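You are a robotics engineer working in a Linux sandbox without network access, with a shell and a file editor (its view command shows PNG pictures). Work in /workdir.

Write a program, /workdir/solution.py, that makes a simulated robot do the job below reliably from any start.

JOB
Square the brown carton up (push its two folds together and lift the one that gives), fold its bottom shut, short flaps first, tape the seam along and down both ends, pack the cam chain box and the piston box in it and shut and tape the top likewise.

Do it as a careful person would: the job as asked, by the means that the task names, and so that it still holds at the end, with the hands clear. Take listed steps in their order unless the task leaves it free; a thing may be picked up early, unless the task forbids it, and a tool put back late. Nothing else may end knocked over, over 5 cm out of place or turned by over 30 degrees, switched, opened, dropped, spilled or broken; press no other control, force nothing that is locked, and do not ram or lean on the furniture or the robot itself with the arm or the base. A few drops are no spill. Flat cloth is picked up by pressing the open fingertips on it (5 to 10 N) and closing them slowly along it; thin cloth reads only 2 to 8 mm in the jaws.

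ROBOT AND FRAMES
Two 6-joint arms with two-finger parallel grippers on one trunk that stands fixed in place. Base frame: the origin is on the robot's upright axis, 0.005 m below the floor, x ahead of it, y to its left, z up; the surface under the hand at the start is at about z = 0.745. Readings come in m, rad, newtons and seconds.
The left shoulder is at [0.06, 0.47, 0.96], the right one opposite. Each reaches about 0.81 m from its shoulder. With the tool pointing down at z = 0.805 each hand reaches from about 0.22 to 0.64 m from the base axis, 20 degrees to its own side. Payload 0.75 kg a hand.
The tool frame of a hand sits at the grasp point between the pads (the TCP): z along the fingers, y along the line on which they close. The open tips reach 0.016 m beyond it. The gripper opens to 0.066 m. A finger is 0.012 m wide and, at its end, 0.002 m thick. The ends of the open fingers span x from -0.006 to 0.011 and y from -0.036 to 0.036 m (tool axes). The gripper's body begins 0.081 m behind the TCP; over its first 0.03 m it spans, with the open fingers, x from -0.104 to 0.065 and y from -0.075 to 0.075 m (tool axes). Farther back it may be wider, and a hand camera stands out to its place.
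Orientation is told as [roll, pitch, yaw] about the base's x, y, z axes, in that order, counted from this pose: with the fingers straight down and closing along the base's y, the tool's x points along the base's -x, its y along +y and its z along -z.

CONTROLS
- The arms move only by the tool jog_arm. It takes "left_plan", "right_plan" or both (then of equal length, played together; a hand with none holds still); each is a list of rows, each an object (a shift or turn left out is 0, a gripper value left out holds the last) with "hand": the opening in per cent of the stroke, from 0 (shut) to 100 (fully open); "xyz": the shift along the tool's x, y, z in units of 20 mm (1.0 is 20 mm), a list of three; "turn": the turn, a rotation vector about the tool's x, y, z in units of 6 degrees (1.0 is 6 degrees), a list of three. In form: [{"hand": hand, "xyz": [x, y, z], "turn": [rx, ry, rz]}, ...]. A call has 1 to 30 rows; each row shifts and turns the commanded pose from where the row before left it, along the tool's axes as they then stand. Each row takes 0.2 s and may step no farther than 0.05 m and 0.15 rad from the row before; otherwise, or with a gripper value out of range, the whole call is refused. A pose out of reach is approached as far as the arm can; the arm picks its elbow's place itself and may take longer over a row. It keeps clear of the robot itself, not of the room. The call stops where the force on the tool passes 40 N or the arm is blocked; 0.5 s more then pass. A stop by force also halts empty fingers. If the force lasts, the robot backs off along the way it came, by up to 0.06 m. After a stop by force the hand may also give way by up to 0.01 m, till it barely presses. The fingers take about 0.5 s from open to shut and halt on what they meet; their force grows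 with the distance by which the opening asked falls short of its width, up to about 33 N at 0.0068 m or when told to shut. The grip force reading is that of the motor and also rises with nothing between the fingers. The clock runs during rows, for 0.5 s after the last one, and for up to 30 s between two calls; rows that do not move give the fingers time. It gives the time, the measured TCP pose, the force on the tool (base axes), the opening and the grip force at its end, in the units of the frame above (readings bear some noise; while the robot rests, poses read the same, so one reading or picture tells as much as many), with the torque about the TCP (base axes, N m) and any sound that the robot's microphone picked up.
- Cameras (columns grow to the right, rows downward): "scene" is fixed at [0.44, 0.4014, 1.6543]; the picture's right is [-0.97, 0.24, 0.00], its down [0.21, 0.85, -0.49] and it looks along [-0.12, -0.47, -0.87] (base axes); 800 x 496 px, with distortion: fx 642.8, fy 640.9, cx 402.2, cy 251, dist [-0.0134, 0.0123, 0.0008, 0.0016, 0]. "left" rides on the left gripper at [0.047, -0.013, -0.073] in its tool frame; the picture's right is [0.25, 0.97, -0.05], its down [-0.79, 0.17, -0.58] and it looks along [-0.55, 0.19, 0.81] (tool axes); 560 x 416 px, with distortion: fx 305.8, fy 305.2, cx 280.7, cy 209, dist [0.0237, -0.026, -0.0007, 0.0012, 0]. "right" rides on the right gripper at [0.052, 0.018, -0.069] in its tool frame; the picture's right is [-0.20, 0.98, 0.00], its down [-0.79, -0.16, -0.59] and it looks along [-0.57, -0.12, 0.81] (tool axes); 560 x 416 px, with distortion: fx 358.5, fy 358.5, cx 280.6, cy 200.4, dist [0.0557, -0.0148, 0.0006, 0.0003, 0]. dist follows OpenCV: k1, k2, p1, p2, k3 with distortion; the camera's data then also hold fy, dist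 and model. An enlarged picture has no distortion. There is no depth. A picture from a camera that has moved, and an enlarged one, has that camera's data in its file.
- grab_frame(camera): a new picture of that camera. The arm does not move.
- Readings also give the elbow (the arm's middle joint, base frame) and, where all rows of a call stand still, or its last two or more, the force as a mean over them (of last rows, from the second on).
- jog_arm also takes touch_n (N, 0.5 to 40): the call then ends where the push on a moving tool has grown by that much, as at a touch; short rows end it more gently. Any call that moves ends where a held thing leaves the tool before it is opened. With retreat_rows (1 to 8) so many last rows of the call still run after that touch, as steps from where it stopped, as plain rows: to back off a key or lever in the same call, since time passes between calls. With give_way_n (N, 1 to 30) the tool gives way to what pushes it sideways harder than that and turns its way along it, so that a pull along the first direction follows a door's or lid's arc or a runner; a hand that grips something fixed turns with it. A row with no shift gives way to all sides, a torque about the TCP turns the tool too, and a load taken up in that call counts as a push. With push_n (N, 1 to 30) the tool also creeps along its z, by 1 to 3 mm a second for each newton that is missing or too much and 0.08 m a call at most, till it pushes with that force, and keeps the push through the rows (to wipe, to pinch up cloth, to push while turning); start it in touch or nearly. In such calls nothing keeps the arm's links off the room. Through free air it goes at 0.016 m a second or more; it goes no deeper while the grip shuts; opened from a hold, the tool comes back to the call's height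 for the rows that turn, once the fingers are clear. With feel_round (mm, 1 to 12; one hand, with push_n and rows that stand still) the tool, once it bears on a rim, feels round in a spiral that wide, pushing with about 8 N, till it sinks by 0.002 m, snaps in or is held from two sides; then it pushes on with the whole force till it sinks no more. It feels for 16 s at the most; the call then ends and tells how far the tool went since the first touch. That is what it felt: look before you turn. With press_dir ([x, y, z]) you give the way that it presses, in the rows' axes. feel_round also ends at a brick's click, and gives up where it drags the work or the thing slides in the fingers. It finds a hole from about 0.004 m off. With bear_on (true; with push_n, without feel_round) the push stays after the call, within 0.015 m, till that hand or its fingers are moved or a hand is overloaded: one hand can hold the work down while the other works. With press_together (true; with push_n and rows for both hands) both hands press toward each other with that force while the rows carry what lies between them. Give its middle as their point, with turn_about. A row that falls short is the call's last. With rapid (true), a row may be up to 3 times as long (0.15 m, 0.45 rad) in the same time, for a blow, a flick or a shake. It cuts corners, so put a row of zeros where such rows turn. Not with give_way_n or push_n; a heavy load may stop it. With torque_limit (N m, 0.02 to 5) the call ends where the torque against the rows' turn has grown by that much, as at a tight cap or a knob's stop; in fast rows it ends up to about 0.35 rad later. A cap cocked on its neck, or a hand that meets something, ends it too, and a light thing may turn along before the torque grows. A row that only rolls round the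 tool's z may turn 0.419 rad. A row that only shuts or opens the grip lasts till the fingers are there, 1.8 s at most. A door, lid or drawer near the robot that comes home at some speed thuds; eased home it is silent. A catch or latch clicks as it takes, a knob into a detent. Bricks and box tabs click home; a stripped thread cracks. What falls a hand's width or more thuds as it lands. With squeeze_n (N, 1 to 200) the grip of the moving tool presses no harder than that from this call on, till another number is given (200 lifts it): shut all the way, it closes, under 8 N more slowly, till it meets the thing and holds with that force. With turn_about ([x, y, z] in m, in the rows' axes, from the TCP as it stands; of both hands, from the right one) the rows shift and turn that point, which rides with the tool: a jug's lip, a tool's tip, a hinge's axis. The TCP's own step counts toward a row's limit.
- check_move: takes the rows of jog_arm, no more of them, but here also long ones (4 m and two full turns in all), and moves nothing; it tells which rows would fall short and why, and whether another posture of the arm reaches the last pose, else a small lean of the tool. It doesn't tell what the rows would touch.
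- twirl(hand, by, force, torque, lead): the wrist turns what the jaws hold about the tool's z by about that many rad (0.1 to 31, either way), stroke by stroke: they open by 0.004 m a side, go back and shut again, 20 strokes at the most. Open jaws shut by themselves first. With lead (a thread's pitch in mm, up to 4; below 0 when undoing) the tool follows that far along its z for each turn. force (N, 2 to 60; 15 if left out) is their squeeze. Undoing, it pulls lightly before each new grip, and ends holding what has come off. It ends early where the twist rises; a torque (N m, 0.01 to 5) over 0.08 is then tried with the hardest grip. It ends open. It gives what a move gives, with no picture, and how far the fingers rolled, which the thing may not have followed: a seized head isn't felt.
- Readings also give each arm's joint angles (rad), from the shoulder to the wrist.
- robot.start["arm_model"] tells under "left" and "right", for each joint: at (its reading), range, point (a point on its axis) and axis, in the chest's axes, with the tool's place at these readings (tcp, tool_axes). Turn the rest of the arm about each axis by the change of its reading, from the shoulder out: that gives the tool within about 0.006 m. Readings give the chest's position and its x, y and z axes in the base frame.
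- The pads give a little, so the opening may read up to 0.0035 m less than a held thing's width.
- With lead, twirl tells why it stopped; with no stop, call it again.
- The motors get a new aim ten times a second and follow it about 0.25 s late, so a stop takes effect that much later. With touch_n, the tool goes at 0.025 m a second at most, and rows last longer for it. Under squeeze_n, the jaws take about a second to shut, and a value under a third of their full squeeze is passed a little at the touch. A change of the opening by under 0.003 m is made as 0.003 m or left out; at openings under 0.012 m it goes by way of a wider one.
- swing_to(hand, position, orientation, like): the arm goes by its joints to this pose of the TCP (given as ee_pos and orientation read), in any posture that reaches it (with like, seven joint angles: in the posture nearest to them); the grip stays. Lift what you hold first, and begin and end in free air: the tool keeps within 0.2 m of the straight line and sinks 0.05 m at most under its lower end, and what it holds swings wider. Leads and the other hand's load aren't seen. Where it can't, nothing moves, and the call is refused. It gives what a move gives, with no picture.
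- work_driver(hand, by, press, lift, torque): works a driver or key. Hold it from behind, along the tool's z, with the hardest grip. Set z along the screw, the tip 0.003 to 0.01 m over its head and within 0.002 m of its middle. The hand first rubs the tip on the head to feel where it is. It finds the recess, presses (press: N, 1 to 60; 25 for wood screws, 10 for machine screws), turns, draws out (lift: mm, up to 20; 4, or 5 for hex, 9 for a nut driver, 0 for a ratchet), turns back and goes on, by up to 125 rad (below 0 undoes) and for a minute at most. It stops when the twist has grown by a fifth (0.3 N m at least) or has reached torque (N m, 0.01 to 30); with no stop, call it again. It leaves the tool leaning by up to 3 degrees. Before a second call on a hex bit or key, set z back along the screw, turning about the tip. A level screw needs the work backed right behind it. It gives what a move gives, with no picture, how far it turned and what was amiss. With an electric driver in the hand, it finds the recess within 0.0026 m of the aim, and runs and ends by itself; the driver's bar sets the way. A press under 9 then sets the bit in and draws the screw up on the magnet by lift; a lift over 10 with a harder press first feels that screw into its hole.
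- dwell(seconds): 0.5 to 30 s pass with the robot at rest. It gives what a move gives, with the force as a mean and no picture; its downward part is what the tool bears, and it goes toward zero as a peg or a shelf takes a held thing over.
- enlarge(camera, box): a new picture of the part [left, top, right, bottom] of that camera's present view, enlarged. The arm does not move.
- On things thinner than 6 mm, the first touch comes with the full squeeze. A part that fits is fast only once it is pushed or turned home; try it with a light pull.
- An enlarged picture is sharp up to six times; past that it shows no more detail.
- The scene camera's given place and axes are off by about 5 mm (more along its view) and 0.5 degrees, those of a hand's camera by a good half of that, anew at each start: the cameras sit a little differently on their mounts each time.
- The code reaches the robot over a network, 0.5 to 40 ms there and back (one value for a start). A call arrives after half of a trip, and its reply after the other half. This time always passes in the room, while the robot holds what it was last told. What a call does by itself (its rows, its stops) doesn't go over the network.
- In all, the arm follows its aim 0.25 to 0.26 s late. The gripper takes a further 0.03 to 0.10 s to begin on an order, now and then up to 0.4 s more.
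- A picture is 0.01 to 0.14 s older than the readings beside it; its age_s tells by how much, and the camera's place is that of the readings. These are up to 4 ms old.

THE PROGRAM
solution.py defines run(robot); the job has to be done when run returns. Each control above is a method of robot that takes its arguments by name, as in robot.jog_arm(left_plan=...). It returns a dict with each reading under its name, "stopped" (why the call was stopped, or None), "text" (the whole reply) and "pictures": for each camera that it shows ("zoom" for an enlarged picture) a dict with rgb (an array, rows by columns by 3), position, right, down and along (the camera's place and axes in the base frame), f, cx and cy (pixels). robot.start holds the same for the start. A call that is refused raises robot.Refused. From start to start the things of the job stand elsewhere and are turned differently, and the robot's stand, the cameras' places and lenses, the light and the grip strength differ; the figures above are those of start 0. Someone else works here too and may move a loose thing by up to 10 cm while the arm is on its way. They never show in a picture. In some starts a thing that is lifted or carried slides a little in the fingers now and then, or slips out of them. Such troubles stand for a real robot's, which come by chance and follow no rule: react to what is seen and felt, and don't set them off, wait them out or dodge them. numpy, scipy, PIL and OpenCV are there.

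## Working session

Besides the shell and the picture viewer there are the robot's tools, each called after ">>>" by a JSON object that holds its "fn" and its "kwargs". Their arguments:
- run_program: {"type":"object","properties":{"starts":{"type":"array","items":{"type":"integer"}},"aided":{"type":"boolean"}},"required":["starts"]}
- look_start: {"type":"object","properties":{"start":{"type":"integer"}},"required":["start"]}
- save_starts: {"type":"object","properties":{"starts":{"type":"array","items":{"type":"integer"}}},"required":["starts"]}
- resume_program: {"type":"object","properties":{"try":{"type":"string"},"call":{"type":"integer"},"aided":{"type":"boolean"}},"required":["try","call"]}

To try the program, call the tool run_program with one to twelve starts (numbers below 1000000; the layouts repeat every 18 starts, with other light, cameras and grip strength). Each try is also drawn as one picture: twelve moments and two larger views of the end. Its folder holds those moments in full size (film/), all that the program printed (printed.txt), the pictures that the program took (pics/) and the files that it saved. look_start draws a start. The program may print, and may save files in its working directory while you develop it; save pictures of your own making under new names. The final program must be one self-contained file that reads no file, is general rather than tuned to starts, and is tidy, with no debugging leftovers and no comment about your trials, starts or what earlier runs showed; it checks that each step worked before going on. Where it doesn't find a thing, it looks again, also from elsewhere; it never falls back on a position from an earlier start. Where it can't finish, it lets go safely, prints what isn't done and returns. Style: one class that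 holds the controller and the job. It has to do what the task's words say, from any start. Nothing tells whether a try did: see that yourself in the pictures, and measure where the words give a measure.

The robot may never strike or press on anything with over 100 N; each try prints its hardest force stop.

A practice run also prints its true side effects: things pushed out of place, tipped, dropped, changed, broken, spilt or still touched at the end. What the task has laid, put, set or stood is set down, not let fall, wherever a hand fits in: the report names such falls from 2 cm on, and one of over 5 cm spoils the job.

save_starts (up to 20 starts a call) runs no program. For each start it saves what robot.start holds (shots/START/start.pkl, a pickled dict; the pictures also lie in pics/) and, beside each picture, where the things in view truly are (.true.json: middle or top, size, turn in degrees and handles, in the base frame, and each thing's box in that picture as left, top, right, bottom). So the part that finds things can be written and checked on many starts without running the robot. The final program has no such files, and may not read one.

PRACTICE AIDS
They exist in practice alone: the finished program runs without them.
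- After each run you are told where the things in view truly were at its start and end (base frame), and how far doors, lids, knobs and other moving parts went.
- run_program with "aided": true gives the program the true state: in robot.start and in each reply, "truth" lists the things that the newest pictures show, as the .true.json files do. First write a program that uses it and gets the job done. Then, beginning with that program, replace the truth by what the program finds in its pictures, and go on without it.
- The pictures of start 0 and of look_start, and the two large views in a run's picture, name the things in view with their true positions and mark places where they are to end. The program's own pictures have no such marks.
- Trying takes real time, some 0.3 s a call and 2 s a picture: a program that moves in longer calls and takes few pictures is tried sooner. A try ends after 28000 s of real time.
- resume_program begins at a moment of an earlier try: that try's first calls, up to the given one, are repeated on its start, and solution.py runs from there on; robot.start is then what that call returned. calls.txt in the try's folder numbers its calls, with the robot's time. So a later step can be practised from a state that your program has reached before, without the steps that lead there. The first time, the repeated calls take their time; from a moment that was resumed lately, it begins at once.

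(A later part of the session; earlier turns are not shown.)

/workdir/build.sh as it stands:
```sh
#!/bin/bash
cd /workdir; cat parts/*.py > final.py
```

```bash
cd /workdir && cat parts/10_motion.py
```

```text
class CartonPacker:
    """The controller of both arms, their cameras, and the job."""

    def __init__(self, robot):
        self.robot = robot
        self.reply = robot.start
        self.sounds = ""
        self.offset = {hand: np.zeros(6) for hand in HANDS}  # true joint angles less their readings
        self.base = dict(DRAWN_BASE)  # the true poses of the shoulders
        self.goal = {hand: self.joints(hand) for hand in HANDS}  # where the joints are meant to be
        self.trend = {hand: np.zeros(6) for hand in HANDS}  # which way each joint last went
        self.command = {hand: self.read_pose(hand) for hand in HANDS}
        self.load = {hand: (0, np.zeros(3)) for hand in HANDS}  # mass held and its place in the tool's axes
        self.held = {hand: np.zeros((0, 4)) for hand in HANDS}  # balls that cover what is held
        self.carried = {}  # for a hand that holds a thing: its name, where it was and the way that it was taken
        self.blocks = {"deck": DECK}  # what the arms keep clear of
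        self.random = np.random.default_rng(0)
        self.table = self.taken = None  # its height, and points on it where nothing can be set down
        self.packed, self.taped = set(), set()
        self.bench_x = None  # how far ahead of the robot the carton is worked on
        self.middle = self.u = self.v = self.posture = None  # the carton
        self.corner = 2  # the angle between its walls, in degrees
        self.folds = np.zeros((2, 4))  # how far its flaps are folded: first the end that faces up or the robot
        self.doubts = []  # other states (posture, corner, folds) that a step may have left it in
        self.gun_home = self.gun_in_hand = None
        self.miss = np.zeros(3)  # how far the roller lands from where it is aimed
        self.mount = {}  # each camera's pose on what carries it
        for camera, picture in robot.start["pictures"].items():
            position, rotation = self.read_pose(camera) if camera in HANDS else ORIGIN
            self.mount[camera] = (picture["position"] - position) @ rotation, rotation.T @ frame(vec(*picture["along"]), picture["right"])

    # ------------------------------------------------------------------------------ readings
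    def listen(self, reply):
        self.sounds += " ".join(line for line in reply["text"].splitlines() if "heard" in line)
        return reply

    def take_reply(self, reply):
        self.reply = self.listen(reply)

    def read_pose(self, hand):
        rotation = Rotation.from_euler("xyz", self.reply[hand + "_orientation"]).as_matrix() @ TOOL_DOWN
        return np.array(self.reply[hand + "_ee_pos"]), rotation

    def joints(self, hand):
        """The true joint angles; their rounded readings are refined by the finer reading of the pose."""
        q = np.delete(self.reply[hand + "_joint angles"], 2) * JOINT_SIGN[hand]
        read, model, slope = self.read_pose(hand), forward(DRAWN_BASE[hand], q), jacobian(DRAWN_BASE[hand], q)
        error = np.r_[read[0] - model[0], rotvec(read[1] @ model[1].T)]
        return q + np.linalg.solve(slope.T @ slope + 1e-3 * np.eye(6), slope.T @ error) + self.offset[hand]

    def pose(self, hand):
        return forward(self.base[hand], self.joints(hand))

    def aim(self, hand):
        return forward(self.base[hand], self.goal[hand])

    def tip(self, hand):
        position, rotation = self.pose(hand)
        return position + rotation @ FINGERTIP

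    def lag(self, hand):
        """How far the hand is held off its aim."""
        return self.pose(hand)[0] - self.aim(hand)[0]

    def force(self, hand):
        return norm(self.reply[hand + "_wrist_force"])

    def opening(self, hand):
        return self.reply[hand + "_opening"]

    # ------------------------------------------------------------------------------ motion
    def order(self, hand, q):
        """The joint angles to ask for so that the arm comes to rest at q in spite of friction and weight."""
        self.trend[hand] = np.clip(self.trend[hand] + (q - self.goal[hand]) / 0.001, -1, 1)
        self.goal[hand] = q
        mass, place = self.load[hand]
        weight = -9.81 * mass * Z
        own = weight_torque(self.base[hand], q)
        carried = jacobian(self.base[hand], q).T @ np.r_[weight, np.cross(forward(self.base[hand], q)[1] @ place, weight)]
        friction = JOINT_FRICTION + LOAD_FRICTION * abs(own + carried) / JOINT_STIFFNESS
        return q - self.offset[hand] + friction * self.trend[hand] - JOINT_SAG * own - carried / JOINT_STIFFNESS

    def swing(self, hand, q):
        """Goes to q by the joints. This also fixes the commanded pose that later rows count from."""
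        before = self.goal[hand]
        asked = self.order(hand, q)
        position, rotation = forward(DRAWN_BASE[hand], asked)
        try:
            reply = self.robot.swing_to(
                hand=hand, position=position.tolist(), like=np.insert(asked * JOINT_SIGN[hand], 2, 0).tolist(),
                orientation=Rotation.from_matrix(rotation @ TOOL_DOWN).as_euler("xyz").tolist())
        except self.robot.Refused:
            self.goal[hand] = before
            return False
        self.command[hand] = position, rotation
        self.take_reply(reply)
        return not reply["stopped"]

    def anchor(self, hands=HANDS):
        """Makes the place where the hands are their aim."""
        for hand in hands:
            self.goal[hand], self.trend[hand] = self.joints(hand), np.zeros(6)
            self.command[hand] = self.read_pose(hand)
            self.swing(hand, self.goal[hand])

    def play(self, paths, grip=None):
        """Runs the hands together along equally long lists of joint angles."""
        rows = {hand: [] for hand in paths}
        for stage in zip(*paths.values()):
            targets = {hand: forward(DRAWN_BASE[hand], self.order(hand, q)) for hand, q in zip(paths, stage)}
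            count = max(steps_between(self.command[hand], targets[hand], 0.048, 0.145) for hand in paths)
            for hand in paths:
                for position, rotation in between(self.command[hand], targets[hand], count):
                    last, axes = self.command[hand]
                    rows[hand].append({"xyz": (axes.T @ (position - last) / 0.02).tolist(),
                                       "turn": (rotvec(axes.T @ rotation) / (6 * DEG)).tolist()})
                    self.command[hand] = position, rotation
        if grip is not None:
            for plan in rows.values():
                plan[0]["hand"] = grip
        short = set()
        for first in range(0, max(map(len, rows.values())), 30):
            self.take_reply(self.robot.jog_arm(**{hand + "_plan": rows[hand][first:first + 30] for hand in paths}))
            reason = self.reply["stopped"]
            if reason:
                self.anchor()
                raise RuntimeError(f"a move was stopped ({reason})")
            short |= {hand for hand in paths if f"{hand} hand out of reach" in self.reply["text"]}
        for hand in sorted(short):  # later rows would count from where these fell short
            if not self.swing(hand, self.goal[hand]):
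                self.goal[hand] = self.joints(hand)
                self.command[hand] = forward(DRAWN_BASE[hand], self.order(hand, self.goal[hand]))

    def postures(self, hand, pose):
        """The sets of joint angles within the joints' ranges that give this pose."""
        low, high = JOINT_LOW + self.offset[hand] + 0.02, JOINT_HIGH + self.offset[hand] - 0.02
        return [q for q in inverse(self.base[hand], pose) if (q > low).all() and (q < high).all()]

    def follow(self, hand, q, poses):
        """The joint angles that lead from q through closely spaced poses, or None if there are none."""
        path = []
        for pose in poses:
            near = [option for option in self.postures(hand, pose) if abs(option - q).max() < 0.8]
            if not near:
                return None
            q = near[0]
            path.append(q)
        return path

    def entries(self, hand, way, bend=0):
        """The postures from which the hand can go through all these poses, with its wrist bent at least so much."""
        poses = way[:1] + [pose for a, b in zip(way, way[1:]) for pose in between(a, b, steps_between(a, b, 0.02, 0.1))]
        paths = filter(None, (self.follow(hand, q, poses) for q in self.postures(hand, way[0])))
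        return [path[0] for path in paths if all(abs(q[4]) >= bend for q in path)]

    def best_way(self, hand, ways):
        """The first of these ways that the hand can go without stretching its arm, else the one that stretches it least.

        The joints' friction makes a stretched arm trip its force stop, and rows fall short where the wrist is
        nearly straight. Gives None if the hand can go none.
        """
        def stretch(way):
            return max(EASY_REACH, *(norm(position - WRIST_TO_TCP * rotation[:, 2] - SHOULDER[hand]) for position, rotation in way))

        return next((way for way in sorted(ways, key=stretch) if self.entries(hand, way, bend=0.13)), None)

    def move(self, ways, step=0.02, turn=0.1, grip=None):
        """Moves one hand or both along straight lines through equally long lists of poses."""
        poses = {hand: [self.aim(hand)] for hand in ways}
        for stage in zip(*ways.values()):
            count = max(steps_between(poses[hand][-1], pose, step, turn) for hand, pose in zip(ways, stage))
            for hand, pose in zip(ways, stage):
                poses[hand] += between(poses[hand][-1], pose, count)
        paths = {hand: self.follow(hand, self.goal[hand], poses[hand][1:]) for hand in ways}
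        if any(path is None for path in paths.values()):
            raise RuntimeError("a move leads out of reach")
        self.play(paths, grip)

    def move_to(self, hand, *poses, **how):
        self.move({hand: poses}, **how)

    def move_by(self, hand, shift, **how):
        self.move_to(hand, shifted(self.aim(hand), shift), **how)

    def press_down(self, hands, lag, most=0.034):
        """Lowers the hands till each presses firmly or is held back by so much by what it rests on."""
        firm = {hand: min(self.reply[hand + "_wrist_force"][2] + 7, 18) for hand in hands}
        held = {hand: self.lag(hand)[2] + lag for hand in hands}
        for _ in range(int(most / 0.002)):
            free = [hand for hand in hands if self.lag(hand)[2] < held[hand] and self.reply[hand + "_wrist_force"][2] < firm[hand]]
            if not free:
                return
            self.move({hand: [shifted(self.aim(hand), -0.002 * Z)] for hand in free})
        raise RuntimeError("there is nothing under the fingers")

    def ease_down(self, hand, pose):
        """Lowers the hand bit by bit, and stops if it lands on anything too soon."""
        for step in between(self.aim(hand), pose, steps_between(self.aim(hand), pose, 0.012, 0.1)):
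            self.move_to(hand, step)
            if self.lag(hand)[2] > 0.008:
                raise RuntimeError(f"the {hand} hand has landed on something")

    def grip(self, hand, percent, squeeze=200):
        self.take_reply(self.robot.jog_arm(**{hand + "_plan": [{"hand": percent}] + [{}] * 5}, squeeze_n=squeeze))

    def dwell(self, seconds):
        self.take_reply(self.robot.dwell(seconds=seconds))

    # ------------------------------------------------------------------------------ paths through free air
    def arm_balls(self, hand, q):
        """Balls that cover what is held, the gripper and, in the last seven, the forearm."""
        (position, rotation), points, _ = chain(self.base[hand], q)
        tool = np.vstack([self.held[hand], gripper_balls(self.opening(hand))])
        forearm = points[2] + np.outer(np.linspace(0, 0.85, 7), points[3] - points[2])
        return np.vstack([np.c_[position + tool[:, :3] @ rotation.T, tool[:, 3]], np.c_[forearm, np.full(7, 0.04)]])

    def clearances(self, hand, q, other_arm):
        """The arm's distance from each block, from the other arm, from itself and, ball by ball, from the table's clutter."""
        balls = self.arm_balls(hand, q)
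        tool = balls[:-7]
        gaps = [block_distance(balls, block).min() for block in self.blocks.values()]
        for mine, theirs in ((balls, other_arm), (tool[:-2], balls[-7:-1])):
            gaps.append((norm(mine[:, None, :3] - theirs[:, :3]) - mine[:, None, 3] - theirs[:, 3]).min())
        gaps.append((norm(level(tool[:, :3] - SHOULDER[hand])) - tool[:, 3]).min() - 0.07)
        if self.taken is not None:
            beside, above = self.taken.query(level(tool[:, :3]))[0], np.maximum(tool[:, 2] - self.table - CLUTTER_HEIGHT, 0)
            gaps += list(np.hypot(beside, above) - tool[:, 3])
        return np.array(gaps)

    def plan(self, hand, end, margin=0.025):
        """Joint angles between which straight moves lead to the end without touching anything, or None."""
        start, other_arm = self.goal[hand], self.arm_balls(OTHER[hand], self.goal[OTHER[hand]])
        ends = [(q, self.clearances(hand, q, other_arm)) for q in (start, end)]

        def free(q):  # near an end that is itself close to something, less than the margin will do
            needed = np.min([gaps - 0.004 + 0.03 * abs(q - near).max() for near, gaps in ends], axis=0)
            return (self.clearances(hand, q, other_arm) >= np.minimum(needed, margin)).all()

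        def linked(a, b):
            shares = self.random.permutation(np.linspace(0, 1, int(abs(b - a).max() / 0.05) + 2))
            return all(free(a + (b - a) * share) for share in shares)

        def raised(q, spread):
            q = q - vec(0, 0.3, 0.1, 0, 0, 0) * self.random.uniform(0, 2) + self.random.normal(0, spread, 6)
            return np.clip(q, JOINT_LOW + vec(0.2, 0.2, 0.5, 0.2, 0.2, 0.2), JOINT_HIGH - 0.2)

        if linked(start, end):
            return [end]
        for spread in np.linspace(0.05, 0.8, 400):
            a, b = raised(start, spread), raised(end, spread)
            if free(a) and free(b) and linked(start, a) and linked(b, end) and linked(a, b):
                return [a, end] if linked(a, end) else [b, end] if linked(start, b) else [a, b, end]
        return None

    def travel(self, hand, way, grip=None, wrist=0):
        """Goes through free air to the first pose of a way; wrist, if given, is the sign of the wrist's bend."""
        options = [q for q in self.entries(hand, way) if q[4] * wrist >= 0]
        options.sort(key=lambda q: abs(q - self.goal[hand]).sum() + 0.3 * abs(q[3:]).sum())
        corners = next(filter(None, (self.plan(hand, q) for q in options)), None)
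        if corners is None:
            raise RuntimeError(f"the {hand} hand has no way to {way[0][0].round(2)}")
        path = [self.goal[hand]]
        for corner in corners:
            for q in np.linspace(path[-1], corner, int(abs(corner - path[-1]).max()) + 2)[1:]:
                if q[4] * path[-1][4] < 0 or min(abs(q[4]), abs(path[-1][4])) < 0.2:  # rows can't cross a straight wrist
                    self.play({hand: path[1:]})
                    self.swing(hand, q)
                    path = [self.goal[hand]]
                change = abs(q - path[-1])
                path += list(np.linspace(path[-1], q, int(np.ceil(max(change[:3].sum() / 0.09, change[3:].sum() / 0.13))) + 1)[1:])
        self.play({hand: path[1:]})
        if norm(self.lag(hand)) > 0.006 or abs(self.joints(hand) - self.goal[hand]).max() > 0.04:
            self.swing(hand, self.goal[hand])
        if abs(self.joints(hand) - self.goal[hand]).max() > 0.06:
            self.anchor([hand])
            raise RuntimeError(f"the {hand} hand did not get where it should")
        if grip is not None:
            self.grip(hand, grip)
```

```bash
cd /workdir && cat synth.py t_synpark.py syn.sh t_map3.py; sed -n 245,330p parts/20_vision.py
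```

```text
"""synthetic layouts drawn like the 18 real ones: state(n)"""
from dev import *
BASES=[pickle.load(open(f,'rb')) for f in sorted(glob.glob('/workdir/runs/100_*/marks.pkl'))]
def as_ctl(st,cls=CartonPacker):
    c=cls.__new__(cls); c.__dict__.update(copy.deepcopy(st)); return c
def state(n):
    g=np.random.default_rng(n); U=lambda m,h:m+h*g.uniform(-1,1); c=as_ctl(BASES[n%len(BASES)]); z=c.table
    a=U(0,15)*D; R=rot(-Z*a); o=-R@A(U(-.22,.075),(g.normal(-.54,.03) if n%2 else U(-.53,.17))-.4*np.sin(a),0)
    at=lambda x,y,h,yaw:(o+R@A(x,y,0)+(z+h)*Z,R@rot(Z*yaw*D))
    tub=(*at(.385,-.109,.033,-90),A(.0995,.1105,.033))
    while True:
        m,Rc=at(U(.2,.06),U(-.735,.06),0,U(-90,30)); c.place_carton(m,Rc[:,0])
        m,Rl=at(U(.55,.06),U(-.66,.065),.125,U(0,20)); B=c.blocks; B['leaflet']=m,Rl@rot(Y*30*D),LEAFLET_HALF+.019*X
        B['cam chain box']=*at(U(.125,.06),U(-.35,.085),.0135,U(0,180)),BOXES['cam chain box'][0]/2
        B['piston box']=*at(U(.27,.06),U(-.345,.055),.025,U(0,180)),BOXES['piston box'][0]/2
        B['gun']=*at(U(.29,.06),U(-1.05,.04),.029,U(10,27)),GUN_HALF
        T=[B[k] for k in ('carton','leaflet','gun',*BOXES)]+[tub]
        if all(distance(outline(p),(q[0],q[1],q[2]+.03*Z*(q is not B['leaflet'])))>.012 for p in T for q in T if p is not q): break
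    grid=np.stack(np.meshgrid(np.arange(0.15,0.75,0.01),np.arange(0,0.75,0.01),[z],indexing="ij"),-1).reshape(-1,3); p=(grid-o)@R; balls=np.c_[grid+.02*Z,0*grid[:,0]]
    foot=level(m)+z*Z,Rl,A(.1,.22,.1)
    c.taken=KDTree(level(grid[(np.minimum(p[:,0],-p[:,1])<.003)|(block_distance(balls,tub)<.018)|(block_distance(balls,foot)<.01)]))
    c.gun_home=B['gun']; B.pop('background',0)
    for share in np.linspace(1,0,12):
        c.bench_x=np.interp(share,(0,1),BENCH_X); om=(1-share)*OUTERMOST[0]+share*OUTERMOST[1]
        if distance(np.vstack(np.linspace(.5*om,om,8))+vec(c.bench_x,0,z),B['leaflet'])>.02: break
    c.truth=dict(tub=tub,table=(o,R)); c.start=1000+n
    return vars(c)
def plan_view(c,extra=(),text=''):
    im=np.full((260,560,3),255,'u1'); px=lambda P:np.c_[(.75-P[:,1])*340,(.85-P[:,0])*340].astype(int)
    def rect(b,col): cv2.polylines(im,[cv2.convexHull(px(outline(b)))],True,col)
    for p in px(c.taken.data): im[p[1],p[0]]=120
    for k in ('carton','leaflet','gun',*BOXES): rect(c.blocks[k],(0,160,0))
    rect(c.truth['tub'],(255,0,0)); o,R=c.truth['table']; cv2.polylines(im,[px(o+np.array([.7*X,0*X,-1.4*Y])@R.T)],False,(0,0,0))
    for b in c.work_room()[-5:]: rect(b,(0,200,255))
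    for b in extra: rect(b,(0,0,255))
    cv2.putText(im,text,(5,255),0,.5,(0,0,0)); return im
import os; os.system('/workdir/build.sh')
from synth import *
for n in range(*map(int,sys.argv[1:])):
    c=as_ctl(state(n)); o=''; t=time.time(); O,R=c.truth['table']
    for k in list(BOXES)[::-1]:
        if not c.is_aside(c.blocks[k]):
            if c.box_grasp(c.blocks[k],(18,0,30,42)) is None: o+=' UNREACHABLE'
            try: c.blocks[k]=b=c.parking(k)
            except RuntimeError as e: o+=f' NOROOM {k[0]}'; continue
            p=(outline(b)-O)@R; o+=f' {k[0]}'+fm(b[0][:2]*1e3)+f"e{min(p[:,0].min(),-p[:,1].max())*1e3:.0f}t{distance(outline(b),c.truth['tub'])*1e3:.0f}w{min(distance(outline(b),r) for r in c.work_room())*1e3:.0f}"
    print(n,fm([*O[:2]*1e3,heading(R[:,0])/D]),'x%.0f'%(c.bench_x*1e3),o,f'{time.time()-t:.0f}s',flush=True)
#!/bin/bash
# syn.sh 'range(0,120)': dry runs on synthetic layouts, on both CPUs
cd /workdir; export PROG=/workdir/synmon.py OMP_NUM_THREADS=1
python3 dry.py "sylist($1)[0::2]" > /tmp/a0 2>/dev/null & sleep 3; python3 dry.py "sylist($1)[1::2]" > /tmp/a1 2>/dev/null; wait
cat /tmp/a0 /tmp/a1 | sort -n | grep -v "ok $" | sed "s/'dry:[0-9]*', 'run:[0-9]*', 'run:[0-9]*', 'work_through:[0-9]*', 'attempt:[0-9]*', //; s/RuntimeError//; s/'//g"
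"""new map_table on all recorded surveys: errors and parking options"""
from t_flood import *
for r in sorted(RUNS,key=lambda r:int(r[9:])%18)[int(sys.argv[1])::2]:
    V,st=top(r); c=ctl(st); c.map_table(V); grid=raw(r)[0]; free=c.taken.query(level(grid))[0]>.001; o=''
    for n in list(BOXES)[::-1]:
        if not c.is_aside(c.blocks[n]):
            try: k=len(c.parkings(n,next(b for b in BOXES if b!=n))); c.blocks[n]=b=c.parking(n)
            except RuntimeError as e: o+=' NO ROOM'; continue
            o+=f' {n[0]}{k}'+fm(b[0][:2]*1e3)+f'e{inside(r,outline(b)).min()*1e3:.0f}t{distance(outline(b),tub(r))*1e3:.0f}'
    print(int(r[9:])%18,r[9:],*score(r,free),o,flush=True)
                    red, _, blue = (colours[:2] - colours[2:].mean(0)).T
                    seen.append((red + abs(blue)).min())
            contrasts.append(max(seen, default=np.nan))
        return vec(*contrasts)

    def map_table(self, views):
        """Notes the points to the left of the carton that are not bare table, which ends at the first step in its colour."""
        grid = np.stack(np.meshgrid(np.arange(0.15, 0.75, 0.01), np.arange(0, 0.75, 0.01), [self.table], indexing="ij"), -1)[:, :, 0]
        loose = [(middle, axes, half + 0.025) for middle, axes, half in (self.blocks[name] for name in ("carton", *BOXES))]
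        steps = seen = 0
        for view in views:
            pixels = project(view, grid)[0]
            covered, clear = hidden(view.eye, grid.reshape(-1, 3), loose).reshape(grid.shape[:2]), cv2.erode(lookup(view.clear, pixels), None)
            colour = np.log(lookup(cv2.blur(view.rgb, (5, 5)), pixels) + 12.0) @ np.array([[1, 0, 0], [-1, 1, 0.4], [0, -1, 0]])
            steps, seen = steps + clear * ~covered * (norm(cv2.morphologyEx(colour, cv2.MORPH_GRADIENT, None)) > 0.1), seen + clear
        even = cv2.erode(cv2.medianBlur(np.uint8(steps < 0.4 * seen), 3), np.ones((5, 5)))  # narrow gaps in an edge are shut
        patches = cv2.connectedComponents(even, connectivity=4)[1]
        bare = patches == np.bincount(patches.ravel(), (even * (grid[..., 1] < 0.25)).ravel()).argmax()
        self.taken = KDTree(level(grid[cv2.dilate(np.uint8(bare), np.ones((7, 7))) == 0]))

    def survey(self):
        """Looks over the table in many postures, keeping well above all on it. Calibrates and finds the things."""
        self.blocks = {"deck": DECK, "table": (vec(0.6, 0, 0.75), np.eye(3), vec(0.5, 1.2, 0.1)),
                       "background": (vec(0.82, -0.2, 0.85), np.eye(3), vec(0.29, 0.45, 0.18))}
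        above, aslant, scenes = [], [], [self.snap("scene")]
        self.anchor()
        self.rest("right")
        for hand in HANDS:
            above += self.overview(hand)
            for *eye, roll, wrist in SURVEY[hand]:
                aslant += self.look(hand, vec(*eye), vec(0.66, -0.15, 0.84), (roll - 15, roll, roll + 15), wrist)
            scenes.append(self.snap("scene"))
            self.rest(hand)
        scenes.append(self.snap("scene"))
        bench = np.array(list(itertools.product(np.linspace(0.35, 0.8, 10), np.linspace(-0.5, 0.3, 17), [0.8])))
        above.append(max(scenes, key=lambda view: lookup(view.clear, project(view, bench)[0]).sum()))
        self.take_stock(above, aslant)
        self.anchor()

    def take_stock(self, above, aslant):
        points = self.calibrate(above + aslant)
        self.table = 0.74
        self.place_carton(vec(0.42, -0.22, 0), -Y, "lying")
        rough = self.spot_carton(above, wide=True)[0]
        self.place_carton(rough, rot(Z * rough[2]) @ X)
        self.level_table(above + aslant)
        for name in ("carton", "gun", *BOXES):
            if not self.note(name, above, wide=name != "carton"):
                raise RuntimeError(f"the {name} is not to be seen")
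        self.note_leaflet(aslant, points)
        self.map_table(above)
        self.align_scene(above[-1])
        self.blocks["table"] = vec(0.6, 0, self.table - 0.05), np.eye(3), vec(0.5, 1.2, 0.05)
        self.blocks["left clutter"] = vec(0.7, 0.8, self.table), np.eye(3), vec(0.4, 0.4, 0.1)
        self.blocks["right clutter"] = vec(0.7, -1.05, self.table), np.eye(3), vec(0.4, 0.4, 0.08)
        self.gun_home = self.blocks["gun"]
        for share in np.linspace(1, 0, 12):  # the carton is kept as far from the deck as the leaflet allows
            self.bench_x = np.interp(share, (0, 1), BENCH_X)
            outermost = (1 - share) * OUTERMOST[0] + share * OUTERMOST[1]
            points = np.vstack(np.linspace(0.5 * outermost, outermost, 8)) + vec(self.bench_x, 0, self.table)
            if distance(points, self.blocks.get("leaflet") or self.blocks["background"]) > 0.02:
                break
```

```bash
cd /workdir && cat synmon.py dry.py dev.py ed.py launcher.py sweepmon.py
```

```text
"""dry program for synthetic layouts: only unusual clearances are reported"""
import sys; sys.path.insert(0,'/workdir')
from dev import *
import dev
USUAL={'arm':-.006,'Fm':-.006,'Ft':-.003,'deck':.001,'fore':0,'column':0}
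class M(Dry):
    def play(s,paths,grip=None):
        s.watch(paths.get('left',())); super().play(paths,grip)
    def watch(s,Q):
        for q in Q: s.low['l.tub']=min(s.low.get('l.tub',9),block_distance(s.arm_balls('left',q),s.truth['tub']).min())
    def mark(s,tag):
        s.low={k:v for k,v in s.low.items() if v<USUAL.get(k[2:],.003)}; super().mark(tag)
dev.Dry=M
def run(robot): start(robot).run()
"""python3 dry.py RUN[:CALL] | stN ... : kinematic dry run of solution.py (reach, path and clearance only) from a mark (default: the first)."""
import sys,os,runpy,shutil
sys.path.insert(0,'/workdir'); os.system('/workdir/build.sh')
from dev import *
out=sys.stdout; PICS=pickle.load(open('/workdir/shots/0/start.pkl','rb'))['pictures']
def dry(state,tag):
    st=state['reply']
    class Robot:
        Refused=ZeroDivisionError; start=dict(st,pictures=PICS); t=st['time_s']; op={h:st[h+'_opening'] for h in HANDS}
        def __getattr__(s,name):
            def f(**kw):
                r=dict(st); s.t+=1; r['time_s']=s.t; r['stopped']=None; r['text']=''; c=s.c; r['pictures']=dict(PICS,zoom=None)
                for h in HANDS:
                    q=c.goal[h]-c.offset[h]; p,R=forward(DRAWN_BASE[h],q); r[h+'_ee_pos']=p.tolist(); r[h+'_orientation']=Rotation.from_matrix(R@TOOL_DOWN).as_euler('xyz').tolist()
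                    r[h+'_joint angles']=np.insert(q*JOINT_SIGN[h],2,0).tolist()
                    for row in kw.get(h+'_plan',[]): s.op[h]=row.get('hand',s.op[h]/.00066)*.00066
                    r[h+'_opening']=s.op[h]
                return r
            return f
    Robot.state=state; w=f'/tmp/dry_start{state["start"]}'; shutil.rmtree(w,ignore_errors=True); os.makedirs(w); os.chdir(w)
    try: runpy.run_path(os.environ.get('PROG','/workdir/solution.py'))['run'](Robot()); print(tag,'ok',';'.join(re.sub(r'@.*LOW','',l[5:]).strip() for l in open('log.txt') if 'LOW' in l),file=out)
    except Exception as e:
        e=e.__cause__ or e; print(tag,'FAILED',repr(e),[f'{f.name}:{f.lineno}' for f in traceback.extract_tb(e.__traceback__) if 'dev.py' not in f.filename],file=out)
    out.flush()
for a in sys.argv[1:]:
    if a[:2]=='sy':
        import synth
        for n in eval(a[2:]): dry(synth.state(n),str(n))
        continue
    if a[:2]=='st': dry(pickle.load(open(f'/tmp/st_{a[2:]}.pkl','rb')),a); continue
    run,_,call=a.partition(':')
    for d in sorted(glob.glob(f'/workdir/runs/{run}'+'*'*('_' not in run))):
        if not os.path.exists(d+'/marks.pkl'): continue
        M=loadall(d+'/marks.pkl')
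        if call: t=[float(l.split()[1]) for l in open(d+'/calls.txt') if l.split()[0]==call][0]; M=[x for x in M if abs(x['reply']['time_s']-t)<.06]
        dry(M[0],d.split('/')[-1])
"""Dev subclass: truth, logs, resume."""
import sys,os,glob,pickle,traceback,copy,time,re
from final import *
import final
np.set_printoptions(precision=4,suppress=True,linewidth=200)
A=vec; D=DEG
fm=lambda v,n=0:'('+' '.join(f'{x:.{n}f}' for x in v).replace('-0 ','0 ')+')'
def loadall(f):
    f=open(f,'rb'); o=[]
    while True:
        try: o.append(pickle.load(f))
        except EOFError: return o
def true_carton(TT):
    L,Rr=TT['brown carton left wall'],TT['brown carton right wall']; l,r=A(*L['centre']),A(*Rr['centre'])
    return (l+r)/2,unit(r-l),-unit(A(*L['axis'])),min(L['time'],Rr['time'])
def tblock(t): return A(*t['centre']),rot(Z*t['yaw']*D),A(*t['size'])/2
def stack(): return [f.name for f in traceback.extract_stack()]
LOCAL=('robot','reply','DRY','n','stop','verbose','giveup','fails','skip')
class Spy:
    def __init__(s,robot,c): s._r,s._c=robot,c; s.start,s.Refused=robot.start,robot.Refused
    def __getattr__(s,n):
        def f(**k): r=getattr(s._r,n)(**k); s._c.jot(r); return r
        return f
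class Stop(Exception): pass
class Dev(CartonPacker):
    stage=0; sub=(); skip=(); gauge=np.zeros(3); prev={}; inmove=False; snd=''; verbose=(); stop=None; giveup=3; fails=0; line=''
    def __init__(s,robot,**opt):
        sys.stdout=open('log.txt','w',buffering=1); s.DRY='dry' in os.getcwd(); s.start=int(os.getcwd().split('start')[-1]); s.TT={}; s.n=0; s.low={}
        if s.DRY: robot.c=s
        if robot.start['time_s']==0: s.pics0=robot.start['pictures']; super().__init__(Spy(robot,s)); s.jot(robot.start)
        elif s.DRY: super().__init__(robot); s.__dict__.update(robot.state); s.skip=s.sub
        else:
            for d in sorted(glob.glob(f'/workdir/runs/*start{s.start}/marks.pkl'))[::-1]:
                m=[t for t in loadall(d) if abs(robot.start['time_s']-t['reply']['time_s'])<3 and max(abs(A(*robot.start[h+'_ee_pos'])-t['reply'][h+'_ee_pos']).max() for h in HANDS)<.006]
                if m: break
            else: raise KeyError('no state')
            sp=Spy(robot,s); sp.start=dict(robot.start,pictures=pickle.load(open(d.replace('marks','start'),'rb'))); super().__init__(sp); s.__dict__.update(m[-1]); s.skip=s.sub; print('from',d.split('/')[-2])
        if isinstance(s.taken,np.ndarray): s.taken=KDTree(level(s.taken))
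        s.__dict__.pop('pics0',0); pickle.dump(s.robot.start['pictures'],open('start.pkl','wb')); s.__dict__.update(opt)
    def jot(s,r):
        for t in r.get('truth',[]): s.TT[t['name']]=dict(t,time=r.get('time_s',s.reply['time_s']))
    def listen(s,r): s.snd+=''.join(l for l in r['text'].splitlines() if 'heard' in l); return super().listen(r)
    def take_reply(s,r):
        super().take_reply(r)
        if s.DRY: s.sounds+='rip snap'
        for h,why,m,a in re.findall(r'(left|right) hand out of reach.*?\(row \d+: (.*?); short by ([\d.]+) m and ([\d.]+)',r['text']):
            f=[f for f in traceback.extract_stack() if 'final' in f.filename and f.name[:4] not in('move','play','take','trav','<lam')][-1]; s.line+=f' SHORT:{h[0]}:{f.name}{f.lineno}:{why.split()[-1]}:{float(m)*1e3:.0f}:{float(a):.2f}'
    def T(s,name): return next((t for n,t in s.TT.items() if n.endswith(name)),None)
    def dump(s): return dict({k:copy.deepcopy(v) for k,v in s.__dict__.items() if k not in LOCAL},reply={a:b for a,b in s.reply.items() if a not in('pictures','truth')})
    def heard(s): o=s.snd.replace('heard:','').replace(' ','').replace('rip','r').replace(',',''); s.snd=''; return o
    def mark(s,tag):
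        s.dwell(.5); low=' '.join(f'{k}:{v*1e3:.0f}' for k,v in s.low.items() if v<.006); s.low={}
        pickle.dump(s.dump(),open('marks.pkl','ab'))
        print('MARK',tag,f"@{s.reply['time_s']}@",s.change(),s.line,s.heard(),low and 'LOW '+low); s.line=''
        if tag==s.stop: raise Stop
    def state(s):
        if s.DRY or 'brown carton right wall' not in s.TT or 'brown carton left wall' not in s.TT: return ''
        g=lambda n:(lambda t:f"{t['now']:.0f}" if t else '-')(s.TT.get('brown carton '+n))
        return f"w{g('left wall')} "+' '.join(k[0]+'['+' '.join(g(f'{n} {k} flap') for n in ('left','right','front','back'))+']' for k in ('bottom','top'))
    def change(s):
        a=re.findall(r'w\S+|.\[.*?\]',s.state().replace('-0 ','0 ').replace('-0]','0]')); o=[x for x in a if x not in getattr(s,'was',[])]; s.was=a; return ' '.join(o)
    def show(s,tag='',hands=HANDS):
        if not s.DRY: print(' ',tag,' '.join(h[0]+fm(s.lag(h)@np.c_[s.u,s.v,Z]*1e3)+fm(s.reply[h+'_wrist_force'])+'N' for h in hands),s.change(),s.heard())
    def play(s,paths,grip=None):
        for st in zip(*paths.values()) if s.DRY else ():
            q=dict(s.goal,**dict(zip(paths,st)))
            for h in paths:
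                dq=q[h]-s.prev.get(h,q[h]); s.prev[h]=q[h]; (tcp,R),pts,ax=chain(s.base[h],q[h]); G=weight_torque(s.base[h],q[h])+jacobian(s.base[h],q[h]).T@A(0,0,-9.81*s.load[h][0],0,0,0)
                tau=np.clip(dq/.001,-1,1)*(A(.4,1.3,1.25,.1,.3,.1)+.19*abs(G))*(1-.22*np.sign(dq*G)); k=f'{h[0]}.F'+'tm'[s.inmove]
                if dq[2]<0 or q[h][2]>1.3: s.low[k]=min(s.low.get(k,9),(40-norm(np.linalg.solve(np.hstack([np.cross(ax,pts[3]-pts),ax])[:3,:3],tau[:3])))/1e3)
                for k,g in zip([*s.blocks,'arm','fore','column'],s.clearances(h,q[h],s.arm_balls(OTHER[h],q[OTHER[h]]))):
                    if k not in ('carton','table','left clutter') and not(k in('gun',*BOXES) and {'take_gun','put_gun_back','pick_box','park_box'}&set(stack())): k=h[0]+'.'+k.split()[0]; s.low[k]=min(s.low.get(k,9),g)
        super().play(paths,grip)
    def move(s,ways,**kw):
        s.inmove=True
        try: super().move(ways,**kw)
        finally: s.inmove=False
        if set(s.verbose)&set(stack()):
            f=[f for f in traceback.extract_stack() if not f.name.startswith('move')][-1]; s.show(f'{f.lineno}'+(s.gun_state() if s.load['right'][0] and not s.DRY else ''),tuple(ways))
    def travel(s,h,way,**kw):
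        if s.DRY and not s.entries(h,way):
            for p in way[::1+len(way)//8]: sys.stderr.write(f"{fm(p[0]*1e3)} {norm(p[0]-.2*p[1][:,2]-SHOULDER[h]):.3f} {' '.join(fm(q[3:]/D) for q in inverse(s.base[h],p))}\n")
        super().travel(h,way,**kw)
    def pic(s,v,name):
        if not s.DRY: cv2.imwrite(f'v{s.n:02d}_{name}.png',v.rgb[...,::-1]); s.n+=1
    def view_from(s,cam,picture):
        v=super().view_from(cam,picture)
        if not s.DRY and picture is not s.robot.start['pictures']['scene']:
            pickle.dump((dict(vars(v),**{k:cv2.imencode('.png',getattr(v,k),(16,1))[1] for k in ('rgb','filled','clear')}),s.dump(),stack()[-12:]),open('views.pkl','ab'))
        return v
    def true_pose(s,name):
        if name!='carton': t=s.T(name); return t and (A(*t['centre']),t['yaw']*D)
        if 'brown carton right wall' in s.TT and 'brown carton left wall' in s.TT: m,u,_,_=true_carton(s.TT); return m,heading(u)
    def err(s,name):
        t=s.true_pose(name); m,a=(s.middle,heading(s.u)) if name=='carton' else (s.blocks[name][0],heading(s.blocks[name][1][:,0]))
        return fm([*(m-t[0]-s.gauge)*1e3,wrap(2*(a-t[1]))/2/D]) if t else ''
    def match(s,name,*a,**k):
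        r=super().match(name,*a,**k); s.line+=f' {name[:3]}{r[1]*100:.0f}'; return r
    def note(s,name,*a,**k):
        ok=super().note(name,*a,**k)
        if ok: s.line+=s.err(name)+(fm([s.corner,*s.folds[0]]) if name=='carton' and s.corner>5 else '')
        return ok
    def take_stock(s,*a):
        t=time.process_time(); super().take_stock(*a); s.line+=f' x{s.bench_x*1e3:.0f} z{s.table*1e3:.0f} {time.process_time()-t:.0f}s'
        if s.true_pose('carton'): s.gauge=s.middle-s.true_pose('carton')[0]
    def note_grip(s,V):
        f=super().note_grip(V); H=s.gun_in_hand; s.line+=f' {f*100:.0f}'+s.gun_state()+s.heard()
        if s.T('gun'):
            T=s.true_grasp(); e=H[0]+H[1]@ROLLER-T[0]-T[1]@ROLLER
            if abs(e).max()>.007: s.line+='E'+fm(e*1e3)
        return f
    def tape_shows(s,V): r=super().tape_shows(V); s.line+=' tape'+fm(r*100); return r
    def attempt(s,action,*a,**kw):
        def f():
            try: action(*a,**kw)
            except (RuntimeError,s.robot.Refused) as e:
                if 'withdraw' in stack() and 'reach' in str(e): raise
                if s.DRY: raise Exception(e) from e
                print('FAIL',[f'{f.name}:{f.lineno}' for f in traceback.extract_tb(e.__traceback__) if 'final' in f.filename and f.name[:4] not in('move','<lam')],s.line,end=' '); s.line=''; s.middle is None or s.show(); s.fails+=1
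                s.pic(s.snap('scene'),'fail')
                if s.fails>=s.giveup: print(e); s.pic(s.snap('left'),'l'); s.pic(s.snap('right'),'r'); raise Stop
                raise
        return super().attempt(f)
    def stages(s):
        def wrapped(i,action,tag):
            def f(): s.carried.update(s.stash); s.stash={}; s.stage=i; s.sub=s.skip; action(); s.sub=s.skip=(); s.mark(tag)
            return f
        return [[(w,d,wrapped(i,a,NAMES[i] if a==S[-1][2] else w.split()[0])) for w,d,a in S] for i,S in enumerate(super().stages())][s.stage:]
    def run(s):
        s.stash,s.carried=s.carried,{}
        try: super().run(); s.mark('end')
        except Stop: pass
    def true_grasp(s):
        G=s.T('gun'); p,R=s.pose('right'); g=(A(*G['centre'])+s.gauge-p)@R; d=(A(*G['centre'])-G['handles'][0])@R; z=unit(np.cross(d,-Y)); x=rot(z*-np.arctan2(.0175,.094))@unit(d)
        return g,np.column_stack([x,np.cross(z,x),z])
    def gun_state(s):
        G=s.T('gun')
        if not G: return ''
        p,R=s.pose('right'); c,Rg=composed((p,R),s.true_grasp()); m,u,t,_=true_carton(s.TT); u=unit(level(u)); r=c+Rg@ROLLER-m-s.gauge; dd=(A(*G['centre'])-G['handles'][0])@R
        d,w=np.arctan2(-dd[1],np.hypot(dd[0],dd[2]))/D-10.5,np.arctan2(dd[2],dd[0])/D
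        return fm(A(r@u,r@np.cross(Z,u),r[2]-HALF_HEIGHT)*1e3)+(f'd{d:.0f}s{w:.0f}' if max(abs(d),abs(w))>5 else '')
NAMES='survey square up1 short1 tape1 side up2 packC packP short2 tape2'.split()
def substep(n):
    def f(s,*a):
        if n in s.skip: s.skip=tuple(x for x in s.skip if x!=n); return
        getattr(CartonPacker,n)(s,*a)
        if 'clear_hands' not in stack(): s.sub+=(n,); s.mark(n)
    setattr(Dev,n,f)
for n in ('open_folds','fold_long_flaps','take_gun','tape_seam','put_gun_back'): substep(n)
class Dry(Dev):
    """kinematics only"""
    def press_down(s,*a,**k): pass
    def find_grip(s): pass
    def tip(s,h): return super().tip('left')+.408*s.u if h=='right' and sys._getframe(1).f_code.co_name=='open_folds' and 'angle' in sys._getframe(1).f_locals else super().tip(h)
    def confirm(s,*a): pass
    def note(s,*a,**k): return True
    def is_packed(s,n): s.views_of('carton'); s.flip=not getattr(s,'flip',0); return not s.flip
    def tape_shows(s,V): return np.ones(1)
    def look(s,h,*a):
        r=super().look(h,*a)
        if not r: s.low['nolook.'+h[0]]=0
        return r
    def view_from(s,*a): return None
    def close_up(s,*a): return None
    def opening(s,h): return {'pick_box':.051,'take_gun':.022}.get(sys._getframe(1).f_code.co_name) or (h in s.carried and (.022 if h=='right' else .051)) or super().opening(h)
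def start(robot,cls=Dev,**opt): return (Dry if 'dry' in os.getcwd() else cls)(robot,**opt)
"""from ed import rep: exact, unique replacement in parts/*.py or dev.py"""
import glob,re
def rep(a,b,files=None):
    F=[f for f in files or glob.glob('/workdir/parts/*.py')+['/workdir/dev.py'] if a in open(f).read()]
    assert len(F)==1 and open(F[0]).read().count(a)==1,(F,a[:60])
    s=open(F[0]).read(); open(F[0],'w').write(s.replace(a,b))
def redef(name,text):
    """replace the def of that name (function or method) in parts by text"""
    for f in glob.glob('/workdir/parts/*.py'):
        s=open(f).read(); m=re.search(r'^( *)def '+name+r'\(.*\n(?:\n*\1 .*\n)*',s,re.M)
        if m: open(f,'w').write(s[:m.start()]+(text.strip('\n')+'\n' if text else '')+s[m.end()+(0 if text else 1 if m[1] else 2):]); return
    raise KeyError(name)
import sys; sys.path.insert(0,'/workdir')
from dev import *
def run(robot): start(robot,giveup=6).run()
import sys; sys.path.insert(0,'/workdir')
from dev import *
import dev
REC=[]
class M(Dry):
    def play(s,paths,grip=None):
        tag=next((n for n in stack()[::-1] if n in('drag_flat','open_folds','set_creases','quarter_turn','shift_carton','fold_short_flaps','fold_long_flaps','tape_seam','lay_in','pick_box','park_box','take_gun','put_gun_back')),None)
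        for h,Q in paths.items():
            if s.inmove: REC.append((tag,NAMES[s.stage],h,np.vstack([s.arm_balls(h,q) for q in Q]),s.bench_x,s.open_place()[1],s.table))
        CartonPacker.play(s,paths,grip)
dev.Dry=M
def run(robot): start(robot).run(); pickle.dump(REC,open('/tmp/sweep.pkl','wb'))
```

```bash
cd /workdir && (time python3 t_synpark.py 0 60 2 > /tmp/p0 2>&1 &  python3 t_synpark.py 1 60 2 > /tmp/p1 2>&1; wait; cat /tmp/p1; echo; cat /tmp/p0)
```

```text
1 (156 532 -0) x395  p(520 210)e279t71w8 2s
3 (158 487 12) x395  p(580 225)e309t101w8 c(340 390)e103t64w11 5s
5 (269 576 -9) x340  c(400 330)e115t52w9 2s
7 (198 563 -4) x340  c(340 360)e98t62w10 2s
9 (376 606 -11) x395  c(490 345)e112t82w14 2s
11 (134 460 11) x395  p(565 225)e270t62w6 c(340 390)e81t31w15 4s
13 (275 545 -11) x370  p(565 165)e275t67w9 c(385 345)e92t75w13 5s
15 (235 603 -6) x395  p(520 255)e274t66w8 c(370 375)e99t60w8 5s
17 (379 569 -10) x395  c(445 345)e47t111w14 2s
19 (135 517 2) x395  p(595 240)e255t46w10 c(505 225)e251t42w15 5s
21 (298 615 -8) x395  p(580 210)e295t107w7 c(415 375)e96t71w8 5s
23 (257 559 -6) x385  p(505 210)e244t84w8 c(340 360)e45t114w15 5s
25 (205 530 10) x395  p(520 255)e224t92w8 c(340 405)e56t108w15 5s
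27 (304 524 -6) x395  p(565 180)e255t74w7 c(445 330)e107t60w8 6s
29 (108 490 13) x395  p(520 270)e273t65w8 c(625 300)e281t72w34 4s
31 (405 532 -12) x395  p(520 360)e100t84w11 c(505 225)e118t107w15 6s
33 (195 516 2) x395  p(580 225)e262t53w8 c(340 375)e85t77w12 5s
35 (185 489 5) x395  p(535 195)e280t76w8 c(355 345)e103t64w15 6s
37 (261 598 -6) x395  p(520 225)e258t104w8 c(340 375)e44t115w15 5s
39 (215 535 -0) x395  p(595 225)e268t59w10 c(355 405)e82t76w13 5s
41 (324 574 -14) x360  p(565 180)e283t74w9 c(430 390)e90t72w7 5s
43 (334 565 -5) x395  p(595 225)e243t69w8 c(490 375)e115t50w11 6s
45 (237 543 -2) x395  p(565 180)e298t98w7 c(355 330)e71t94w9 5s
47 (262 619 -7) x375  c(340 405)e46t112w15 2s
49 (169 518 4) x395  p(520 210)e293t85w8 2s
51 (387 555 -13) x395  p(550 195)e204t81w8 c(475 315)e84t78w4 5s
53 (77 446 15) x395  p(625 300)e241t34w34 c(520 255)e263t55w10 5s
55 (269 581 -10) x345  p(475 210)e228t90w8 c(340 360)e50t108w14 5s
57 (275 508 -6) x395  c(355 330)e40t121w9 2s
59 (194 492 -3) x360  p(550 150)e286t77w8 c(340 345)e97t66w15 5s

0 (305 695 -4) x395  0s
2 (202 402 7) x395  NOROOM p c(355 330)e63t77w9 5s
4 (318 398 -13) x395  UNREACHABLE NOROOM p NOROOM c 3s
6 (255 578 -1) x395  p(520 255)e236t67w8 c(355 330)e50t120w9 5s
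8 (96 566 5) x370  p(490 270)e291t82w8 c(610 270)e284t76w50 4s
10 (378 436 -14) x395  p(535 240)e127t39w8 c(445 345)e31t132w15 6s
12 (76 599 7) x375  p(505 345)e265t57w8 c(625 375)e264t55w48 4s
14 (329 481 -10) x395  p(520 375)e39t28w14 c(400 345)e35t123w15 5s
16 (254 674 -2) x395  c(400 405)e101t73w15 2s
18 (156 593 3) x395  p(520 300)e269t61w8 c(340 405)e119t46w15 4s
20 (154 635 7) x395  p(520 315)e293t110w8 c(340 405)e103t65w15 4s
22 (220 659 4) x395  p(520 360)e241t67w8 c(385 405)e93t81w15 5s
24 (192 488 5) x395  p(565 180)e296t87w7 c(355 330)e95t73w9 6s
26 (257 676 0) x395  c(355 405)e44t130w15 2s
28 (253 475 -11) x375  NOROOM p c(340 330)e54t105w8 5s
30 (144 639 8) x395  p(520 330)e295t108w8 c(340 405)e106t66w15 4s
32 (117 530 10) x395  p(520 285)e273t65w8 c(625 300)e259t51w42 4s
34 (26 540 15) x385  p(520 315)e305t97w8 1s
36 (177 364 10) x395  NOROOM p c(355 330)e34t50w9 4s
38 (254 454 0) x395  NOROOM p c(355 330)e45t120w9 5s
40 (241 402 -7) x385  UNREACHABLE NOROOM p c(340 330)e25t111w9 4s
42 (293 428 -8) x385  NOROOM p c(445 330)e50t57w10 5s
44 (156 524 11) x395  p(535 255)e275t92w8 c(340 405)e99t61w15 5s
46 (423 616 -12) x395  UNREACHABLE p(565 420)e133t56w48 1s
48 (176 513 3) x395  p(580 225)e271t62w8 c(340 390)e98t61w15 5s
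50 (254 542 -9) x340  p(475 195)e230t74w8 c(340 345)e60t106w14 6s
52 (242 534 -3) x395  p(535 195)e272t78w8 c(355 330)e70t93w9 5s
54 (126 640 8) x395  p(520 315)e309t129w8 1s
56 (339 376 -7) x395  UNREACHABLE p(535 195)e127t20w8 UNREACHABLE c(520 285)e32t27w10 5s
58 (105 591 6) x395  p(520 270)e320t112w8 c(625 315)e268t60w41 4s
real	2m2.178s
user	2m0.399s
sys	0m0.060s
```

```bash
cd /workdir && cat t_map2.py | head -30; (python3 t_map3.py 0 > /tmp/p0 2>&1 &  python3 t_map3.py 1 > /tmp/p1 2>&1; wait; cat /tmp/p0 /tmp/p1 | sort -n | cut -c1-110)
```

```text
"""old against new table map on all recorded surveys"""
from t_map import *
RUNS=[d[5:] for p in ('086','087','093','099','100','102') for d in sorted(glob.glob(f'runs/{p}_*'))]
def grid_of(c): return np.stack(np.meshgrid(np.arange(0.15, 0.75, 0.01), np.arange(0, 0.75, 0.01), [c.table], indexing="ij"), -1)[:, :, 0]
def raw(run):
    f=f'/tmp/raw_{run}.pkl'
    if not os.path.exists(f):
        V,st=top(run); c=ctl(st); grid=grid_of(c); o=[]
        loose=[(m,a,h+.015) for m,a,h in (c.blocks[n] for n in ("carton",*BOXES))]
        for v in V:
            p=project(v,grid)[0]; o.append((v.camera,lookup(cv2.blur(v.rgb,(5,5)),p),lookup(v.clear,p)>0,hidden(v.eye,grid.reshape(-1,3),loose).reshape(grid.shape[:2])))
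        pickle.dump((grid,o),open(f,'wb'))
    return pickle.load(open(f,'rb'))
def tmap(run,thr=None):
    grid,o=raw(run); bare=seen=0
    for cam,rgb,clear,covered in o:
        colour=np.log(rgb+12.)@np.array([[1,0,0],[-1,1,.4],[0,-1,0]]); sample=colour[clear&~covered&(norm(level(grid)-vec(.45,.15,0))<.15)]
        if len(sample)>100:
            ok=norm(colour-np.median(sample,0))<.17
            if thr: ok=thr(ok,rgb,colour,np.median(sample,0),clear)
            bare,seen=bare+(clear&(covered|ok)),seen+clear
    return cv2.medianBlur(np.uint8(bare<=.4*seen),3)>0
def photo(run):
    grid,o=raw(run); w=[(c*(1. if cam=='left' else .2))[...,None] for cam,_,c,_ in o]
    return (sum(a*x[1] for a,x in zip(w,o))/np.maximum(sum(w),1e-3)).astype('u1')[...,::-1]
CORNER={0:(298,549,-11),1:(339,373,-7.5),2:(192,544,-1),3:(295,563,-5),4:(341,525,-10),5:(235,529,-1),6:(194,545,0),7:(349,403,-14),8:(171,531,5),9:(200,538,2),10:(297,615,-13),11:(298,651,15),12:(246,613,-1),13:(199,548,1.5),14:(263,558,-4),15:(411,590,-12.5),16:(300,574,-9),17:(403,496,-13)}
def inside(run,grid):
    x,y,a=CORNER[int(run[9:])%18]; p=(grid-A(x,y,0)/1e3)@rot(Z*a*D); return np.minimum(p[...,0],-p[...,1])
def overlay(r,layers,text=''):
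    im=cv2.resize(photo(r),None,fx=4,fy=4,interpolation=cv2.INTER_LINEAR)
0 108 0 7  p80(535 135)e277t105 c80(445 255)e158t63
0 54 0 32  p80(460 375)e108t44 c32(445 270)e154t60
0 72 0 6  p80(535 135)e277t105 c80(445 270)e154t60
1 109 0 0  p80(520 195)e122t44 c3(535 285)e35t27
1 127 0 0  p80(520 195)e122t43 c5(535 285)e35t27
1 55 0 0  p80(520 195)e123t44 c5(535 285)e35t27
1 73 0 0  p80(520 195)e121t43 c2(535 285)e35t27
2 110 0 6  p80(490 210)e273t75 c80(340 330)e97t62
2 56 0 3  p80(490 210)e272t75 c80(340 330)e97t62
2 74 0 11  p80(490 210)e273t75 c80(340 330)e98t62
3 111 0 0  c80(430 360)e100t66
3 39 0 0  c80(430 360)e100t67
3 57 0 5  c80(430 360)e100t66
3 75 0 0  c80(430 360)e100t66
4 112 0 0  p80(535 195)e204t43 c80(445 330)e77t78
4 40 0 0  p80(520 195)e189t50 c80(445 330)e78t78
4 58 0 0  p80(535 195)e204t43 c80(445 330)e78t78
4 76 0 0  p80(535 195)e204t43 c80(445 330)e77t78
5 113 0 4  p80(520 195)e249t85 c80(340 330)e55t109
5 59 0 4  p80(520 195)e249t85 c80(340 330)e55t109
5 77 0 9  p80(520 195)e249t85 c80(340 330)e54t109
6 114 0 4  p80(520 210)e290t115 c28(340 345)e90t27
6 132 0 3  p80(520 210)e290t114 c27(340 345)e90t27
6 42 0 2  p80(520 210)e290t114 c30(340 345)e90t27
6 60 0 9  p80(520 210)e289t115 c26(340 345)e90t27
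6 78 0 5  p80(520 210)e289t115 c30(340 345)e90t27
7 115 0 4  p8(520 285)e45t49 NO ROOM
7 133 0 0  p55(520 195)e127t24 c6(520 285)e30t28
7 151 0 0  p64(520 195)e128t24 c4(535 285)e40t17
7 43 0 4  p52(520 195)e133t27 c2(520 300)e29t35
7 61 0 0  p65(520 195)e128t24 c5(520 285)e31t28
7 79 0 0  p49(520 210)e118t31 c2(520 300)e29t35
8 116 0 20  p39(580 225)e301t95 c70(355 405)e112t42
8 134 0 29  p15(595 225)e302t95 c32(340 405)e101t55
8 152 0 13  p47(580 225)e301t94 c28(340 405)e101t55
8 170 0 19  p34(595 225)e299t92 c80(355 405)e112t42
8 62 0 22  p36(580 225)e301t94 c73(355 405)e112t42
8 8 0 22  p36(580 240)e286t79 c73(355 405)e112t42
9 117 0 3  p19(580 225)e285t69 c80(340 390)e78t75
9 45 0 8  p13(595 225)e286t69 c80(340 390)e78t75
9 63 0 6  p19(595 225)e286t69 c80(355 390)e95t62
10 118 0 6  c80(445 330)e159t49
10 64 0 7  c80(415 390)e109t49
11 119 338 77  p80(520 285)e76t157
11 47 338 24  p80(520 285)e76t157
11 83 335 18  p80(520 285)e76t157
12 102 0 8  c80(370 360)e72t88
12 48 0 34  c80(370 360)e71t92
12 84 0 36  c80(400 375)e99t60
13 103 0 0  p63(580 240)e277t64 c80(340 405)e80t85
13 103 0 0  p63(580 240)e277t64 c80(340 405)e80t85
13 121 0 0  p59(580 225)e292t80 c80(340 405)e80t85
13 67 0 0  p57(580 240)e277t64 c80(340 405)e80t85
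14 104 0 0  p80(520 225)e239t83 c80(355 360)e48t110
14 50 0 0  p80(520 225)e239t84 c80(370 375)e66t100
15 105 0 0  p80(535 330)e134t44 c80(565 210)e178t83
15 69 0 0  p80(580 195)e213t88 c80(505 315)e102t86
16 106 1 0  p61(520 240)e230t45 c80(370 390)e44t139
16 52 0 21  p33(520 240)e230t44 c80(370 390)e44t138
16 70 0 3  p11(355 495)e31t190 c80(445 390)e110t62
17 107 0 0  p80(550 210)e166t40 c80(490 330)e71t103
17 125 0 0  p80(565 195)e182t35 c80(490 300)e80t98
17 53 0 0  p80(565 195)e182t35 c80(490 300)e80t98
17 71 0 0  p80(565 285)e140t32 c80(475 390)e37t124
```

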